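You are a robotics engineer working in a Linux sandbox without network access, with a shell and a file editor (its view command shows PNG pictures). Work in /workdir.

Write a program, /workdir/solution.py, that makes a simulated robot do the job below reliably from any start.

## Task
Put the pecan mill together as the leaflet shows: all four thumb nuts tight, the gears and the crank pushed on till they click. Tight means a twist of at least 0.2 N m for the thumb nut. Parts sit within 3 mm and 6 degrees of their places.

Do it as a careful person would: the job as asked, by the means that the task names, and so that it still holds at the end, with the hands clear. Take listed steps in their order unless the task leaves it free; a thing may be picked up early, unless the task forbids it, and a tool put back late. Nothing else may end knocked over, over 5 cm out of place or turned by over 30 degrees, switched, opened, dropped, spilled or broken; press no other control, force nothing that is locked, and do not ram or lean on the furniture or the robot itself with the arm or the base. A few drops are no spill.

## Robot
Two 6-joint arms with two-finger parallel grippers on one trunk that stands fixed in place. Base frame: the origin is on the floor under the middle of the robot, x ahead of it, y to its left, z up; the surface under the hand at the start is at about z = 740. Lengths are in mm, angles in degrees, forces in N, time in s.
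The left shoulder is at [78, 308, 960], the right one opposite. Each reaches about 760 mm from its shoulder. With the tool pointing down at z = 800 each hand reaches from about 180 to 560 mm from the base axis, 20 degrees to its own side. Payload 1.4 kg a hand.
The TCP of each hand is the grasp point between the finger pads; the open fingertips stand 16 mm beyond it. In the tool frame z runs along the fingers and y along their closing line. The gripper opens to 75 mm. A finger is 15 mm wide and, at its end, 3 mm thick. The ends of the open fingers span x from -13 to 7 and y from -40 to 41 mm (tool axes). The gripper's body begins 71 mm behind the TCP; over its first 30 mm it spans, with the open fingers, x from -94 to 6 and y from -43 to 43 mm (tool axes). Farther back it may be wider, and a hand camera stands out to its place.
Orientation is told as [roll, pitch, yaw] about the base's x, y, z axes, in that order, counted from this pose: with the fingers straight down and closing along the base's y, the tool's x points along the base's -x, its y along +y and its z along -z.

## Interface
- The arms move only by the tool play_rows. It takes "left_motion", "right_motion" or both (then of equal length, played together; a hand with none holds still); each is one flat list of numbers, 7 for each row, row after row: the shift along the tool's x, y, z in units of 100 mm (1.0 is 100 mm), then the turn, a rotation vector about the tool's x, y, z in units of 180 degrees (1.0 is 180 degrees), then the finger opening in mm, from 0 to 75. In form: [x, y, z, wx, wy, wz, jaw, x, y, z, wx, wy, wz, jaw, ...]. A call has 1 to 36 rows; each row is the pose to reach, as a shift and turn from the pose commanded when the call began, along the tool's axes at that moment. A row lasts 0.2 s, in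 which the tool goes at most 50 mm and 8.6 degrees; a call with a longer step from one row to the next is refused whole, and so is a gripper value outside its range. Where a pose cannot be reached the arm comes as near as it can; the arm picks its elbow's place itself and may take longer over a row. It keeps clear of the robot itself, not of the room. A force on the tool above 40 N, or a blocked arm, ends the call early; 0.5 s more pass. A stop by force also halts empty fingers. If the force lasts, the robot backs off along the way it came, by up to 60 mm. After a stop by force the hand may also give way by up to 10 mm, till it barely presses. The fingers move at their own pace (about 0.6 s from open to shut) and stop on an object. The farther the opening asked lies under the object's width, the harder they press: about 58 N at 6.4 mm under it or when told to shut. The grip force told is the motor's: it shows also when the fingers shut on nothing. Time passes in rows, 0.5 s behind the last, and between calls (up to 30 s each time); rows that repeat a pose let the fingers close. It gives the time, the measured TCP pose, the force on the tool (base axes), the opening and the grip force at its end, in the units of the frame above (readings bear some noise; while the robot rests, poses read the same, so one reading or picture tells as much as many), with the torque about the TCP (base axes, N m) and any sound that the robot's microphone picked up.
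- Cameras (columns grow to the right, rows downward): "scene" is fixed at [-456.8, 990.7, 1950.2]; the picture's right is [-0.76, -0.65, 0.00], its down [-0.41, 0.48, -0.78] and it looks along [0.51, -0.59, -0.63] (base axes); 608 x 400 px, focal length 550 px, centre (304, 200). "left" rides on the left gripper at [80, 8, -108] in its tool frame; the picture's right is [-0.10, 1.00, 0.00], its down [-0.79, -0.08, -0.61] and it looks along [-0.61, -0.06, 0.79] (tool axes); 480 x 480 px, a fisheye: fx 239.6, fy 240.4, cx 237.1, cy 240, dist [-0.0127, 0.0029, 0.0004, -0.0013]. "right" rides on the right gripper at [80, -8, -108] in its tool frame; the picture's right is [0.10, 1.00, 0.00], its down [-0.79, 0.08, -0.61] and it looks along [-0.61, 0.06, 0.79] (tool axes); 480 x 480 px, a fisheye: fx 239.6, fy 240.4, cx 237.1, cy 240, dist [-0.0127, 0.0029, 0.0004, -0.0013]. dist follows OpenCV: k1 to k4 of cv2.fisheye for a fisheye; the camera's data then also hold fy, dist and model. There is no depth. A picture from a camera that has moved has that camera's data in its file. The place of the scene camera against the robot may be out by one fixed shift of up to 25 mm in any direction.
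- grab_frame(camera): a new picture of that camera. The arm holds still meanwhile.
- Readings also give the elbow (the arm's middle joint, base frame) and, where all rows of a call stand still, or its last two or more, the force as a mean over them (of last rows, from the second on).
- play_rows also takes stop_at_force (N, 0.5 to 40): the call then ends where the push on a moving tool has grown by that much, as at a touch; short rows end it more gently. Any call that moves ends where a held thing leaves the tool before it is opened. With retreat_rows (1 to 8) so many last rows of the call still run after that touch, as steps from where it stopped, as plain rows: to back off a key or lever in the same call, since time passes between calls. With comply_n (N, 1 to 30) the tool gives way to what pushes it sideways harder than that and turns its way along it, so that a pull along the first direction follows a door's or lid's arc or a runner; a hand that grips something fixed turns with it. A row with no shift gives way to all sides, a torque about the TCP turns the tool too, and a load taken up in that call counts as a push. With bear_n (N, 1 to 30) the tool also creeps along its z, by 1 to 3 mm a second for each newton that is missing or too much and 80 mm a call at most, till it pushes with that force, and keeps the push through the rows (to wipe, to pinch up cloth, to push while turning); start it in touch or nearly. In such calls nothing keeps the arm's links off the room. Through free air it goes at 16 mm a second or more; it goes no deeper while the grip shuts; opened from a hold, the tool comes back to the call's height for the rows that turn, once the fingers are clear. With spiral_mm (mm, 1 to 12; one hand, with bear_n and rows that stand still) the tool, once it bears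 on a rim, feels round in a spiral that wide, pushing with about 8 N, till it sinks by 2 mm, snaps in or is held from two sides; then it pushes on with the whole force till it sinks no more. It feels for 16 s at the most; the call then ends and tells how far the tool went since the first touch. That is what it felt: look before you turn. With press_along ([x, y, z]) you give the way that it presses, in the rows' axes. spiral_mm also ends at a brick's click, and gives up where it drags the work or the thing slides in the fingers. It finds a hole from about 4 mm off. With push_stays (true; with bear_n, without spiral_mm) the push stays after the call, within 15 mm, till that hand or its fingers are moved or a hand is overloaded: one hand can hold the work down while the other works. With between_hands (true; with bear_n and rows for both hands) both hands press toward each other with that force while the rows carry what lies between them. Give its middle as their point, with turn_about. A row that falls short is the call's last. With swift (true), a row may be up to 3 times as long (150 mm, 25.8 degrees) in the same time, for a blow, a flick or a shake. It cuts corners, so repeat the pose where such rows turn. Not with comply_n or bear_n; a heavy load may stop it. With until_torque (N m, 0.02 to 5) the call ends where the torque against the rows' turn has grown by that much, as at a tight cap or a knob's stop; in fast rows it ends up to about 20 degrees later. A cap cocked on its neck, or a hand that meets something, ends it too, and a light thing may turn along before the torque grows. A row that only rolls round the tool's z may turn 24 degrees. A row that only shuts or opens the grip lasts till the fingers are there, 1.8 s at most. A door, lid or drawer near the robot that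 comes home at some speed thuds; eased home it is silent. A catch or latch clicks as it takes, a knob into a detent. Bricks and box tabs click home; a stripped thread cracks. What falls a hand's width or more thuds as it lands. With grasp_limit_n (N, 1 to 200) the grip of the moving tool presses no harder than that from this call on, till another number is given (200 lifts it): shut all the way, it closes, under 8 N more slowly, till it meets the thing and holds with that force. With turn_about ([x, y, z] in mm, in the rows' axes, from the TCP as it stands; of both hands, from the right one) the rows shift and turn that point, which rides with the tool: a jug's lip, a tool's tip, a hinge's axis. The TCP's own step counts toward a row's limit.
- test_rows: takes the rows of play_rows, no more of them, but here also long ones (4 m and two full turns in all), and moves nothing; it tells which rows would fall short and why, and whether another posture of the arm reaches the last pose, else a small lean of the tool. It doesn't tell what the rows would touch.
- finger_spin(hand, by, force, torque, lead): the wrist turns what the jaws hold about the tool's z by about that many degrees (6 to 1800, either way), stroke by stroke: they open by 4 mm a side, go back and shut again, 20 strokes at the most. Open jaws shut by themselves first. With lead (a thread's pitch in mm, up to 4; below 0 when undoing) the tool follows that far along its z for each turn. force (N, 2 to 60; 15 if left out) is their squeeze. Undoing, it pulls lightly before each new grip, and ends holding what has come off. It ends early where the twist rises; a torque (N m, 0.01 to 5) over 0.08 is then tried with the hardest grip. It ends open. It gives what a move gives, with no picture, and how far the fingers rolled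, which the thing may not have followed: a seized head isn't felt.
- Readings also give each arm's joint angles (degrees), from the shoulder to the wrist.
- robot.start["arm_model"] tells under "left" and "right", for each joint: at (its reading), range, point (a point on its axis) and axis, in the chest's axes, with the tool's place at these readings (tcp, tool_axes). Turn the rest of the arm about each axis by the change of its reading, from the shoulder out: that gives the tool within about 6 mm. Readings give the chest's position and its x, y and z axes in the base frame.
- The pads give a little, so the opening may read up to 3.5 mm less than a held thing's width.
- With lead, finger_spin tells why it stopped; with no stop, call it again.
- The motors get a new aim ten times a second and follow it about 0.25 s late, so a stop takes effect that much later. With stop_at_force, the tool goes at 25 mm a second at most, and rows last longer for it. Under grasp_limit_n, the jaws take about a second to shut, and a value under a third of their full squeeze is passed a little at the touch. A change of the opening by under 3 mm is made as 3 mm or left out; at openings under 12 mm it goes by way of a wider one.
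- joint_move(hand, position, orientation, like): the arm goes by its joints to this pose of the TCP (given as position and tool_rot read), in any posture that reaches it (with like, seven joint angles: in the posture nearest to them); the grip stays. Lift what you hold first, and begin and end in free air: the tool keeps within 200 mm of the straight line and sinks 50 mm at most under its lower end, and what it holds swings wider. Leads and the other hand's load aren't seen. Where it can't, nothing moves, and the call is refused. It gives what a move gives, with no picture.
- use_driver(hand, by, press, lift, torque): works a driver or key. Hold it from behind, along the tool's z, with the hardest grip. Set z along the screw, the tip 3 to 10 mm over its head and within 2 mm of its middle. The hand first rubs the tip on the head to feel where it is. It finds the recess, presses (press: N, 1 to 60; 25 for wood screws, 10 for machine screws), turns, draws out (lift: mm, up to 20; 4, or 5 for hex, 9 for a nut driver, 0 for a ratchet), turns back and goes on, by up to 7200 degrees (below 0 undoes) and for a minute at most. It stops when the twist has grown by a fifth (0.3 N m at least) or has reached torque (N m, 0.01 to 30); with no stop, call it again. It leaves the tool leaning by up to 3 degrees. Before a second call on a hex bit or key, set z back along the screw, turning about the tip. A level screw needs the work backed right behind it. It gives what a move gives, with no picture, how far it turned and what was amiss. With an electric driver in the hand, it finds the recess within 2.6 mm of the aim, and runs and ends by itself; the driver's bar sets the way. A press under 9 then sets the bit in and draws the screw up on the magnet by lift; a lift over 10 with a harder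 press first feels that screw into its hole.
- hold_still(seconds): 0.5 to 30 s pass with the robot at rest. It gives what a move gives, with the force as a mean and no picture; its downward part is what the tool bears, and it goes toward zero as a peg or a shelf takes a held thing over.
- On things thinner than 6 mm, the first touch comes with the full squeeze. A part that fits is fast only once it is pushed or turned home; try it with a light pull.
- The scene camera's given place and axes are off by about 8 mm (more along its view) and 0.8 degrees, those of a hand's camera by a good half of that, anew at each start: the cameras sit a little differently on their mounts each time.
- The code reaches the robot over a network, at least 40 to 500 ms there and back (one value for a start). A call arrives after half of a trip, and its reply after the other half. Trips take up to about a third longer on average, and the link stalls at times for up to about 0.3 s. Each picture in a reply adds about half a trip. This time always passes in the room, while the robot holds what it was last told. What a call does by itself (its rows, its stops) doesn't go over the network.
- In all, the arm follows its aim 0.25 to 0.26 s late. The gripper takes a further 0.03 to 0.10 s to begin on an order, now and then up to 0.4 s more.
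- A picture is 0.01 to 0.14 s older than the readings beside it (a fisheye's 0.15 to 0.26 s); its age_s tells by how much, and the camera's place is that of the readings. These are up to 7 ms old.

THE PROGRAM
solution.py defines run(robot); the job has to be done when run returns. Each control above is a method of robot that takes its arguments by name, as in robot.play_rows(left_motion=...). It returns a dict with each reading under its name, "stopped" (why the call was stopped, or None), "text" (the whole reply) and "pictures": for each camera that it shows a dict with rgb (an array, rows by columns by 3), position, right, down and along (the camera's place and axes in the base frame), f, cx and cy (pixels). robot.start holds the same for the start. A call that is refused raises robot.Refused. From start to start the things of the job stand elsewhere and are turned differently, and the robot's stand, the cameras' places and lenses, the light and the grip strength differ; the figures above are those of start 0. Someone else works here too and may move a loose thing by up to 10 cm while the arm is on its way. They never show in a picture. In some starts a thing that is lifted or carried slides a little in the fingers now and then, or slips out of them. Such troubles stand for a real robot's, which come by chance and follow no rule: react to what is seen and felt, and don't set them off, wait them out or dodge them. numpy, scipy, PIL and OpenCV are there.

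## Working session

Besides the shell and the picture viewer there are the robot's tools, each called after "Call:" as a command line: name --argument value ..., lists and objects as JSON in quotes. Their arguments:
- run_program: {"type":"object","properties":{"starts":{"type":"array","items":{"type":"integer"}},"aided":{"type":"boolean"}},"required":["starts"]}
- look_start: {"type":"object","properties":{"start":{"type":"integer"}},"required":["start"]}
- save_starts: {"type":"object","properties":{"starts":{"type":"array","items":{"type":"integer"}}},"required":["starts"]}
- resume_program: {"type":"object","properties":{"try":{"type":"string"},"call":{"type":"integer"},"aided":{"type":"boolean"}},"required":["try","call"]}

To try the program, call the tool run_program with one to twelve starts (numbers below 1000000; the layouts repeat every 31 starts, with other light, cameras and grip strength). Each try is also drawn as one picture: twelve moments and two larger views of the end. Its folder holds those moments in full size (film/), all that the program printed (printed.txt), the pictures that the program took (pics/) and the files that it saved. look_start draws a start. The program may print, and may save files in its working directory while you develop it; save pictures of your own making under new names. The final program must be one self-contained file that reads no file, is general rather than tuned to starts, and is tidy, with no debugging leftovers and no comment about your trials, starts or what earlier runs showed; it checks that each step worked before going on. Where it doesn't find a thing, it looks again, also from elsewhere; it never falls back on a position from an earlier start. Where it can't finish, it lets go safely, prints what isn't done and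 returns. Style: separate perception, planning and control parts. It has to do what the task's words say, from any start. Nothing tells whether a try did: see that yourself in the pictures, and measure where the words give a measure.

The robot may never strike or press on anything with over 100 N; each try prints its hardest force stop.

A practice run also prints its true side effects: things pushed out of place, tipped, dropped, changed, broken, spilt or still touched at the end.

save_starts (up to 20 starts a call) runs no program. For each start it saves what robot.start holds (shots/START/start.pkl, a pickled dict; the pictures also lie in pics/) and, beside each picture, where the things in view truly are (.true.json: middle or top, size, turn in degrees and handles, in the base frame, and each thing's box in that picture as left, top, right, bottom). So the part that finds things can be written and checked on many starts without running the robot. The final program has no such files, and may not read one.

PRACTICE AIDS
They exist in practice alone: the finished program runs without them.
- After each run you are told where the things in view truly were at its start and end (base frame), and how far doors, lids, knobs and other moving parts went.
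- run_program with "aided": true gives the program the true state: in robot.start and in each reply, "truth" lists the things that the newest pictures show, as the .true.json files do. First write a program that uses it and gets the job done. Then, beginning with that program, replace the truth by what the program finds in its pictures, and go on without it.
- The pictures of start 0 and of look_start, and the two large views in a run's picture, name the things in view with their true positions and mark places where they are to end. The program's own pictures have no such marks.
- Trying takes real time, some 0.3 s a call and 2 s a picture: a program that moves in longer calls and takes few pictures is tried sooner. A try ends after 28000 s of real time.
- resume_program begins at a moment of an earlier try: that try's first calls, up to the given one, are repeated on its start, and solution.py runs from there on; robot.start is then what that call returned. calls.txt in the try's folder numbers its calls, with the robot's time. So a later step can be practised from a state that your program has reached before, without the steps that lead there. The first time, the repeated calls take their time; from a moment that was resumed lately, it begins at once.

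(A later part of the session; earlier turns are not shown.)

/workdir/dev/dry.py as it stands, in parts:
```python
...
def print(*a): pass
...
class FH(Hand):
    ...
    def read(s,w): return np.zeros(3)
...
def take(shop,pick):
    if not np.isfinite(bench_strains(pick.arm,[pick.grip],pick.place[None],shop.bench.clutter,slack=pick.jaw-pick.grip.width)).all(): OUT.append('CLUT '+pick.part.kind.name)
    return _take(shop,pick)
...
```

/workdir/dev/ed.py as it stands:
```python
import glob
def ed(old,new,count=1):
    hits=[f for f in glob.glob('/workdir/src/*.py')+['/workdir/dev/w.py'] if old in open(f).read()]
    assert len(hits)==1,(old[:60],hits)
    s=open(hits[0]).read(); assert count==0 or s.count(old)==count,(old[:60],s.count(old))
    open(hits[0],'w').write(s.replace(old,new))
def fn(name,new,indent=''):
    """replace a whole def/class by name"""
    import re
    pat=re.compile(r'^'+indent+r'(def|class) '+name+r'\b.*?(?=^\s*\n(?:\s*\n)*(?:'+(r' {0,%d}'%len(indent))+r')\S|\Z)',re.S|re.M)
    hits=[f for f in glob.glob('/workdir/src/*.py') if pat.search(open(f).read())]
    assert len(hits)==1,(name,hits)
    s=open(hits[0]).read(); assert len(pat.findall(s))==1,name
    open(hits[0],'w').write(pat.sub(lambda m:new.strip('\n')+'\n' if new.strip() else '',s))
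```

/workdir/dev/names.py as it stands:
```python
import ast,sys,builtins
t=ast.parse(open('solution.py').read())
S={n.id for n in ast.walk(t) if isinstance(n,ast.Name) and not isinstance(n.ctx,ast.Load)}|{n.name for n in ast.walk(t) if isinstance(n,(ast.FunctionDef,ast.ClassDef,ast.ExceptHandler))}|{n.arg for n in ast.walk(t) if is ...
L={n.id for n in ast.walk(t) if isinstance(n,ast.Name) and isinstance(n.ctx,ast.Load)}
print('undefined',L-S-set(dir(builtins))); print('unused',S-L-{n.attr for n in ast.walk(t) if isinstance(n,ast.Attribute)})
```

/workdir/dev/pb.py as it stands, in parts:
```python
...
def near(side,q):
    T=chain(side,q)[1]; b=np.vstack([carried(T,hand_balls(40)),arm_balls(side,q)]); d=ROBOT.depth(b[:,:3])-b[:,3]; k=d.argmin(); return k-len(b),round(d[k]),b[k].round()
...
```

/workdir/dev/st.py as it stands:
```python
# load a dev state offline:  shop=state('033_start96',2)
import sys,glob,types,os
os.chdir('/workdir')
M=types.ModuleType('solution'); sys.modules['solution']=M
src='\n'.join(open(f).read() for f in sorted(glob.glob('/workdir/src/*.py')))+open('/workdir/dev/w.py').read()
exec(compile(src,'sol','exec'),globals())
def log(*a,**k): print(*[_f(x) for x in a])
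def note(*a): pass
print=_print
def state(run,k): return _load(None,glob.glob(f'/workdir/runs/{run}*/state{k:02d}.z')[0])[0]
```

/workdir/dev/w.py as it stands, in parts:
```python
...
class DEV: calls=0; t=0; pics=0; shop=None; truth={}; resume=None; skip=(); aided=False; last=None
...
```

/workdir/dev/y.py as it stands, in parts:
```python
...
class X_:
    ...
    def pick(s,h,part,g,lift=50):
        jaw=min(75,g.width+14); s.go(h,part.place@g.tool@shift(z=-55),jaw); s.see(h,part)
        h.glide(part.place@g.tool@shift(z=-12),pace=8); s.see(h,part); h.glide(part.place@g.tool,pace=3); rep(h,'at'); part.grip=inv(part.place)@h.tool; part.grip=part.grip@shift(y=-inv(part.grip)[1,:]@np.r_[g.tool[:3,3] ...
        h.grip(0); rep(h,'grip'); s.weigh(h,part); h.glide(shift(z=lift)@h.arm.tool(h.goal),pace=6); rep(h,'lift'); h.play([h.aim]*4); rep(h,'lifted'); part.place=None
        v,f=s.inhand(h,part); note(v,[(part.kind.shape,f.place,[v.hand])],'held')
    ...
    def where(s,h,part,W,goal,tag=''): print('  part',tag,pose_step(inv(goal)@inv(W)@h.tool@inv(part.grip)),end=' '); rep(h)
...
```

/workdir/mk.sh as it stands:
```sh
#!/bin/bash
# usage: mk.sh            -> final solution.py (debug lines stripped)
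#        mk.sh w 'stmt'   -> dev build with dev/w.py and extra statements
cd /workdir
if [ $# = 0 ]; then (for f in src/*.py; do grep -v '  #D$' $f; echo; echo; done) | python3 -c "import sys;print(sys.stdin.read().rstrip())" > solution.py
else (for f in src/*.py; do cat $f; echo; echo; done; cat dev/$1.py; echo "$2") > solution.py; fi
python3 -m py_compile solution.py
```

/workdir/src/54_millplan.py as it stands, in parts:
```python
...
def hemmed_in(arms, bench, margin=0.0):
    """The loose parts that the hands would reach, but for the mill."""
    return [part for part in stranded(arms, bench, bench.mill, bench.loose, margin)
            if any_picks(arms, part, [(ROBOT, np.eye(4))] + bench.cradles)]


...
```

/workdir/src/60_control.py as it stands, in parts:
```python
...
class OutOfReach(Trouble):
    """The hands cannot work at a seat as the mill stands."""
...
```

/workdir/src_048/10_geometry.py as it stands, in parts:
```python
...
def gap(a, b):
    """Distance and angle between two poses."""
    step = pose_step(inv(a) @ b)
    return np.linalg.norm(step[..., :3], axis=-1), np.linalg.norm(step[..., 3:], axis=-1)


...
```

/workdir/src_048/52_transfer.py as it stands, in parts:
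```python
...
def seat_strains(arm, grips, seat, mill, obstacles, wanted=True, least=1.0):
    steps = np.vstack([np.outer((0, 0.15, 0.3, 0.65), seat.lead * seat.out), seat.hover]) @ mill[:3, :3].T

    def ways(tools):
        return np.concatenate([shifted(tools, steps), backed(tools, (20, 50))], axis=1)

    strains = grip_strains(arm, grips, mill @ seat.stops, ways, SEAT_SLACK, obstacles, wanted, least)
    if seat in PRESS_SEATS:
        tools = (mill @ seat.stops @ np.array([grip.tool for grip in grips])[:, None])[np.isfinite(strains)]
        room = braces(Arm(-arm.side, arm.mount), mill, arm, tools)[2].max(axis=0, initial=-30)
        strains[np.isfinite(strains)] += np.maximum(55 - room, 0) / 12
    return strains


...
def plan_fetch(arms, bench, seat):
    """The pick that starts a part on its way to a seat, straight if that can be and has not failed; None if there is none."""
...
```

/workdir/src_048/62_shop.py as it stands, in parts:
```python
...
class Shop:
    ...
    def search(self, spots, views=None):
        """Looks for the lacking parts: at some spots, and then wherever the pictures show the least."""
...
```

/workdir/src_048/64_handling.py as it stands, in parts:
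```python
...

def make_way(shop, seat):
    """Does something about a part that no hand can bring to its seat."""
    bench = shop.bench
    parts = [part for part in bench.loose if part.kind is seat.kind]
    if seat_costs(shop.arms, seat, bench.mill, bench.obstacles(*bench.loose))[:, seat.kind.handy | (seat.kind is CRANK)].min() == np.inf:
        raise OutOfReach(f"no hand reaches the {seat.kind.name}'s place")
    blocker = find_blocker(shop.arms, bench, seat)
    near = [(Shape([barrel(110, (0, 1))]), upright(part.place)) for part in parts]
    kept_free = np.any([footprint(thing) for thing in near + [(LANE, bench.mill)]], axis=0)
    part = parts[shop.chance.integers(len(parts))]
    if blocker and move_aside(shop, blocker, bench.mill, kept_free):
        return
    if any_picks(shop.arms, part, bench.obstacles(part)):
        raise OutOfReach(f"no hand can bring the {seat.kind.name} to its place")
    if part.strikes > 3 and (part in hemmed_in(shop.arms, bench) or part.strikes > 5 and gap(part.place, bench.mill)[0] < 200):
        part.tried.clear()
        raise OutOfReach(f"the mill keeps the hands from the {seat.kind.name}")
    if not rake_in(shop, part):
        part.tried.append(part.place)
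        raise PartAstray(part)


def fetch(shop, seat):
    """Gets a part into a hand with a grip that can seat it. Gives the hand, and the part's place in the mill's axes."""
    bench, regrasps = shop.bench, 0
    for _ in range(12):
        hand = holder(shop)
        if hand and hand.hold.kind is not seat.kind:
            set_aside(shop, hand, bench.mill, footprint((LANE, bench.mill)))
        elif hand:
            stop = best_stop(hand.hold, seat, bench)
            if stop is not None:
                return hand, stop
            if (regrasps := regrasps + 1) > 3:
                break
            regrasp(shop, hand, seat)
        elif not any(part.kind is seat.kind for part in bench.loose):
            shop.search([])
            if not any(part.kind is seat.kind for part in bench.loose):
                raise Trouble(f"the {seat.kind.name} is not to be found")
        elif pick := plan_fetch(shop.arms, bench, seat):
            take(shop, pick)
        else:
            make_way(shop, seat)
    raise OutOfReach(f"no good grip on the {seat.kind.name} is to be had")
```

```bash
cd /workdir; python3 - <<'EOF'
import glob,re
for r in sorted(glob.glob('runs/04[4-7]*/log.txt')):
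    L=open(r).read().splitlines()
    for i,l in enumerate(L):
        m=re.search(r'braces (\d+) short (\S+)',l)
        if m:
            j=next((k for k in range(i+1,len(L)) if re.match(r'\s*\d+ (take|insert|END|FAILED|TROUBLE)',L[k])),len(L)-1)
            seg=L[i:j+1]; n=sum('  press' in x for x in seg); g=sum('grasp mill' in x for x in seg)
            bad=any('TROUBLE' in x or 'STOP' in x or 'reach' in x for x in seg)
            if int(m[1])<=5 or bad or g!=1:
                ins=next(L[k] for k in range(i,0,-1) if ' insert ' in L[k])
                print(r[5:17],ins[6:40],'braces',m[1],'presses',n,'grasps',g,[x[6:90] for x in seg if 'TROUBLE' in x or 'STOP' in x][:2])
EOF
```

```text
044_start155 insert black gear right z [0.9 -0. braces 5 presses 4 grasps 0 []
044_start155 insert brass gear left z [0.9 -0.4 braces 6 presses 5 grasps 0 []
044_start155 insert crank right z [0.7 0.4 -0.6 braces 10 presses 3 grasps 0 []
044_start156 insert black gear right z [-0.0 1. braces 19 presses 4 grasps 0 []
044_start156 insert brass gear right z [-0.1 1. braces 19 presses 4 grasps 0 []
044_start156 insert crank right z [0.6 0.8 0.0] braces 19 presses 4 grasps 0 []
044_start159 insert black gear left z [0.3 -0.9 braces 17 presses 3 grasps 0 []
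044_start159 insert brass gear left z [0.1 -0.9 braces 12 presses 3 grasps 0 []
044_start160 insert black gear left z [0.0 -0.9 braces 12 presses 3 grasps 0 []
044_start160 insert brass gear left z [-0.0 -1. braces 12 presses 3 grasps 0 []
044_start160 insert crank left z [0.6 -0.7 -0.4 braces 13 presses 2 grasps 0 []
044_start161 insert black gear right z [0.9 -0. braces 1 presses 6 grasps 0 []
044_start161 insert brass gear right z [0.9 -0. braces 6 presses 4 grasps 0 []
044_start161 insert crank left z [0.8 -0.1 -0.7 braces 1 presses 3 grasps 0 []
044_start162 insert black gear left z [0.2 -0.9 braces 3 presses 4 grasps 0 []
044_start162 insert brass gear left z [0.2 -0.9 braces 3 presses 4 grasps 0 []
044_start162 insert crank left z [0.7 -0.5 -0.5 braces 3 presses 3 grasps 0 []
044_start163 insert black gear left z [0.8 0.1  braces 4 presses 4 grasps 0 []
044_start163 insert brass gear left z [0.9 0.0  braces 4 presses 4 grasps 0 []
044_start163 insert crank right z [0.7 0.6 -0.3 braces 13 presses 4 grasps 0 []
044_start165 insert black gear right z [-0.3 1. braces 20 presses 3 grasps 0 []
044_start165 insert brass gear right z [-0.3 1. braces 20 presses 4 grasps 0 []
044_start165 insert crank right z [-0.1 1.0 0.0 braces 20 presses 3 grasps 0 []
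044_start166 insert black gear left z [0.3 -0.9 braces 20 presses 4 grasps 0 []
044_start166 insert brass gear left z [0.4 -0.8 braces 14 presses 4 grasps 0 []
044_start166 insert crank left z [0.8 -0.2 -0.6 braces 9 presses 3 grasps 0 []
045_start167 insert black gear left z [0.4 -0.8 braces 6 presses 3 grasps 0 []
045_start167 insert brass gear left z [0.2 -0.9 braces 6 presses 2 grasps 0 []
045_start167 insert crank left z [0.0 -0.9 -0.4 braces 6 presses 2 grasps 0 []
045_start168 insert black gear right z [0.9 0.3 braces 3 presses 5 grasps 0 []
045_start168 insert brass gear right z [0.9 0.3 braces 8 presses 4 grasps 0 []
045_start168 insert crank left z [0.6 -0.2 -0.7 braces 5 presses 3 grasps 0 []
045_start169 insert black gear right z [0.2 0.8 braces 9 presses 3 grasps 0 []
045_start169 insert brass gear right z [0.1 0.9 braces 11 presses 3 grasps 0 []
045_start169 insert crank right z [0.0 0.8 -0.6 braces 11 presses 3 grasps 0 []
045_start170 insert black gear right z [0.2 0.9 braces 13 presses 4 grasps 0 []
045_start170 insert brass gear right z [0.2 0.9 braces 11 presses 4 grasps 0 []
045_start170 insert crank right z [-0.2 0.8 -0. braces 14 presses 4 grasps 0 ['  STOP left at [7.4 -1.7 115.8 40.4 47.7 -65.9] rows [12.2 4.0 119.8 28.6 42.0 -67.3']
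045_start171 insert black gear right z [-0.2 0. braces 17 presses 4 grasps 0 []
045_start171 insert brass gear right z [-0.1 1. braces 20 presses 4 grasps 0 []
045_start171 insert crank right z [0.1 0.8 -0.6 braces 15 presses 3 grasps 0 []
045_start172 insert black gear left z [0.1 -0.9 braces 6 presses 3 grasps 0 []
045_start172 insert brass gear left z [0.1 -0.9 braces 6 presses 3 grasps 0 []
045_start172 insert crank left z [0.4 -0.7 -0.6 braces 6 presses 3 grasps 0 []
045_start173 insert black gear left z [0.7 -0.7 braces 2 presses 3 grasps 0 []
045_start173 insert brass gear left z [0.6 -0.7 braces 2 presses 4 grasps 0 []
045_start173 insert crank left z [0.5 -0.7 -0.6 braces 2 presses 2 grasps 0 []
045_start174 insert black gear right z [0.1 0.9 braces 14 presses 5 grasps 0 []
045_start174 insert brass gear right z [0.1 1.0 braces 22 presses 4 grasps 0 []
045_start174 insert crank right z [-0.0 0.7 -0. braces 15 presses 4 grasps 0 []
045_start176 insert black gear right z [0.0 0.9 braces 14 presses 4 grasps 0 []
045_start176 insert brass gear right z [-0.1 0. braces 17 presses 4 grasps 0 []
045_start176 insert crank right z [-0.2 0.7 -0. braces 15 presses 4 grasps 0 []
045_start177 insert black gear right z [0.1 1.0 braces 14 presses 4 grasps 0 []
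045_start177 insert brass gear right z [0.0 1.0 braces 21 presses 4 grasps 0 []
045_start177 insert crank right z [0.9 0.3 -0.2 braces 19 presses 3 grasps 0 []
045_start178 insert black gear left z [0.4 -0.8 braces 16 presses 4 grasps 0 []
045_start178 insert brass gear left z [0.3 -0.9 braces 16 presses 4 grasps 0 []
045_start178 insert crank left z [0.3 -0.9 -0.2 braces 15 presses 3 grasps 0 []
046_start179 insert black gear right z [0.3 0.9 braces 15 presses 4 grasps 0 []
046_start179 insert brass gear right z [0.2 0.9 braces 19 presses 4 grasps 0 []
046_start179 insert crank right z [-0.2 0.9 -0. braces 21 presses 3 grasps 0 []
046_start181 insert black gear left z [0.1 -0.9 braces 6 presses 4 grasps 0 []
046_start181 insert brass gear left z [0.2 -0.9 braces 6 presses 3 grasps 0 []
046_start181 insert crank left z [-0.0 -0.8 -0. braces 6 presses 3 grasps 0 []
046_start182 insert black gear right z [0.3 0.9 braces 19 presses 8 grasps 0 []
046_start182 insert brass gear right z [0.2 0.9 braces 21 presses 4 grasps 0 []
046_start182 insert crank right z [-0.3 0.9 -0. braces 22 presses 3 grasps 0 []
046_start183 insert black gear right z [0.9 -0. braces 4 presses 4 grasps 0 []
046_start183 insert brass gear left z [0.8 -0.3 braces 3 presses 3 grasps 0 []
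046_start183 insert crank right z [0.6 0.4 -0.7 braces 9 presses 3 grasps 0 []
046_start185 insert black gear right z [0.4 0.9 braces 18 presses 4 grasps 0 []
046_start185 insert brass gear right z [0.2 0.9 braces 20 presses 5 grasps 0 []
046_start185 insert crank right z [-0.1 0.9 -0. braces 21 presses 3 grasps 0 []
046_start186 insert black gear right z [0.3 0.9 braces 12 presses 4 grasps 0 []
046_start186 insert brass gear right z [0.4 0.8 braces 6 presses 4 grasps 0 []
046_start186 insert crank right z [0.0 0.9 -0.4 braces 6 presses 3 grasps 0 []
046_start189 insert black gear left z [0.5 -0.9 braces 6 presses 4 grasps 0 []
046_start189 insert brass gear left z [0.5 -0.8 braces 5 presses 4 grasps 0 []
046_start189 insert crank left z [0.4 -0.7 -0.6 braces 4 presses 4 grasps 0 []
046_start190 insert black gear left z [0.3 -0.9 braces 18 presses 4 grasps 0 []
046_start190 insert brass gear left z [0.2 -0.9 braces 18 presses 4 grasps 0 []
046_start190 insert crank left z [0.4 -0.7 -0.7 braces 12 presses 3 grasps 0 []
047_start193 insert black gear left z [0.2 -0.9 braces 4 presses 4 grasps 1 []
047_start193 insert brass gear left z [0.2 -0.9 braces 4 presses 4 grasps 1 []
047_start193 insert crank left z [0.6 -0.5 -0.6 braces 3 presses 3 grasps 1 []
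047_start197 insert black gear right z [0.9 0.4 braces 3 presses 4 grasps 1 []
047_start198 insert black gear left z [0.2 -0.8 braces 4 presses 3 grasps 1 []
047_start198 insert brass gear left z [0.4 -0.8 braces 4 presses 3 grasps 1 []
047_start198 insert crank left z [0.1 -0.9 -0.5 braces 4 presses 5 grasps 1 []
047_start199 insert black gear left z [0.9 0.0  braces 3 presses 4 grasps 1 []
```

```bash
cd /workdir; cat > /tmp/e5.py <<'EOF'
exec(open('/workdir/dev/ed.py').read())
ed('''        strains[np.isfinite(strains)] += np.maximum(55 - room, 0) / 12
''','''        strains[np.isfinite(strains)] += np.where(room > -12, np.maximum(55 - room, 0) / 12, np.inf)
''')
ed('''def make_way(shop, seat):
''','''def check_access(shop, part, patience):
    """Blames the mill for a part that has often been tried for in vain: soon if it is hemmed in, later if it only lies near."""
    bench = shop.bench
    if part.strikes > 3 and (part in hemmed_in(shop.arms, bench) or part.strikes > patience and gap(part.place, bench.mill)[0] < 200):
        part.tried.clear()
        raise OutOfReach(f"the mill keeps the hands from the {part.kind.name}")


def make_way(shop, seat):
''')
ed('''    if part.strikes > 3 and (part in hemmed_in(shop.arms, bench) or part.strikes > 5 and gap(part.place, bench.mill)[0] < 200):
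        part.tried.clear()
        raise OutOfReach(f"the mill keeps the hands from the {seat.kind.name}")
''','''    check_access(shop, part, 5)
''')
ed('''        elif pick := plan_fetch(shop.arms, bench, seat):
            take(shop, pick)
''','''        elif pick := plan_fetch(shop.arms, bench, seat):
            check_access(shop, pick.part, 7)
            take(shop, pick)
''')
EOF
python3 /tmp/e5.py; time OMP_NUM_THREADS=1 J=2 timeout 570 python3 dev/dry.py 178 197 183 199 175 192 184 173 189 198 193 187
```

```text
178  [464. -27.] -122 take 20 meet 2 drag 1 rake 0 t41 []
197  [457. -22.] -122 take 22 meet 2 drag 1 rake 0 t75 []
183  [ 401. -205.] -150 take 25 meet 0 drag 1 rake 0 t62 []
199  [433. 250.] 2 take 21 meet 4 drag 1 rake 0 t69 []
175  [469.  20.] -56 take 21 meet 4 drag 1 rake 0 t76 []
192  [490. -76.] -103 take 24 meet 2 drag 1 rake 0 t52 []
173  [470. 205.] -119 take 22 meet 0 drag 1 rake 0 t51 []
184  [467. 176.] -121 take 21 meet 3 drag 1 rake 0 t85 []
189  [430.  82.] -136 take 24 meet 3 drag 1 rake 0 t58 []
198  [421. 146.] -164 take 20 meet 3 drag 2 rake 0 t57 []
193  [434. 179.] -179 take 26 meet 4 drag 1 rake 0 t53 []
187  [432. 181.] 0 take 29 meet 5 drag 1 rake 0 t68 []
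real	6m35.372s
user	12m27.465s
sys	0m3.138s
```

```bash
cd /workdir; ./mk.sh; rm -rf src_049; cp -r src src_049; cp solution.py dev/solution_049.py; python3 dev/names.py; awk '{ if (length>m) m=length } END {print m}' solution.py; grep -c "  #D\|DEV" solution.py; diff dev/solution_048.py solution.py
```

```text
undefined set()
unused {None, '_'}
146
0
1714c1714
<         strains[np.isfinite(strains)] += np.maximum(55 - room, 0) / 12
---
>         strains[np.isfinite(strains)] += np.where(room > -12, np.maximum(55 - room, 0) / 12, np.inf)
2033c2033,2034
<         return not any_picks(arms, part, before(last, nearer) + bench.cradles)
---
>         clutter = bench.clutter if any_picks(arms, part, [(ROBOT, np.eye(4))] + bench.cradles + bench.clutter) else []
>         return not any_picks(arms, part, before(last, nearer) + bench.cradles + clutter)
2038c2039
< def hemmed_in(arms, bench):
---
> def hemmed_in(arms, bench, margin=0.0):
2040c2041,2042
<     return [part for part in stranded(arms, bench, bench.mill, bench.loose, 0.0) if any_picks(arms, part, [(ROBOT, np.eye(4))] + bench.cradles)]
---
>     return [part for part in stranded(arms, bench, bench.mill, bench.loose, margin)
>             if any_picks(arms, part, [(ROBOT, np.eye(4))] + bench.cradles)]
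2137c2139
<     awkward = hemmed_in(arms, bench) + [part for part in bench.loose if part.kind in ROLLERS]
---
>     awkward = hemmed_in(arms, bench, 12.0) + [part for part in bench.loose if part.kind in ROLLERS]
2140,2141c2142,2144
<         for _, way, in_the_way in options[:20]:
<             if (within_reach(arms, way[-1], limit, bench.seated) and not (wary and stranded(arms, bench, way[-1], awkward))
---
>         options = (option for option in options[:100] if not (wary and stranded(arms, bench, option[1][-1], awkward)))
>         for _, way, in_the_way in islice(options, 20):
>             if (within_reach(arms, way[-1], limit, bench.seated)
2829a2833,2840
> def check_access(shop, part, patience):
>     """Blames the mill for a part that has often been tried for in vain: soon if it is hemmed in, later if it only lies near."""
>     bench = shop.bench
>     if part.strikes > 3 and (part in hemmed_in(shop.arms, bench) or part.strikes > patience and gap(part.place, bench.mill)[0] < 200):
>         part.tried.clear()
>         raise OutOfReach(f"the mill keeps the hands from the {part.kind.name}")
> 
> 
2844,2846c2855
<     if part.strikes > 3 and (part in hemmed_in(shop.arms, bench) or part.strikes > 5 and gap(part.place, bench.mill)[0] < 200):
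<         part.tried.clear()
<         raise OutOfReach(f"the mill keeps the hands from the {seat.kind.name}")
---
>     check_access(shop, part, 5)
2870a2880
>             check_access(shop, pick.part, 7)
```

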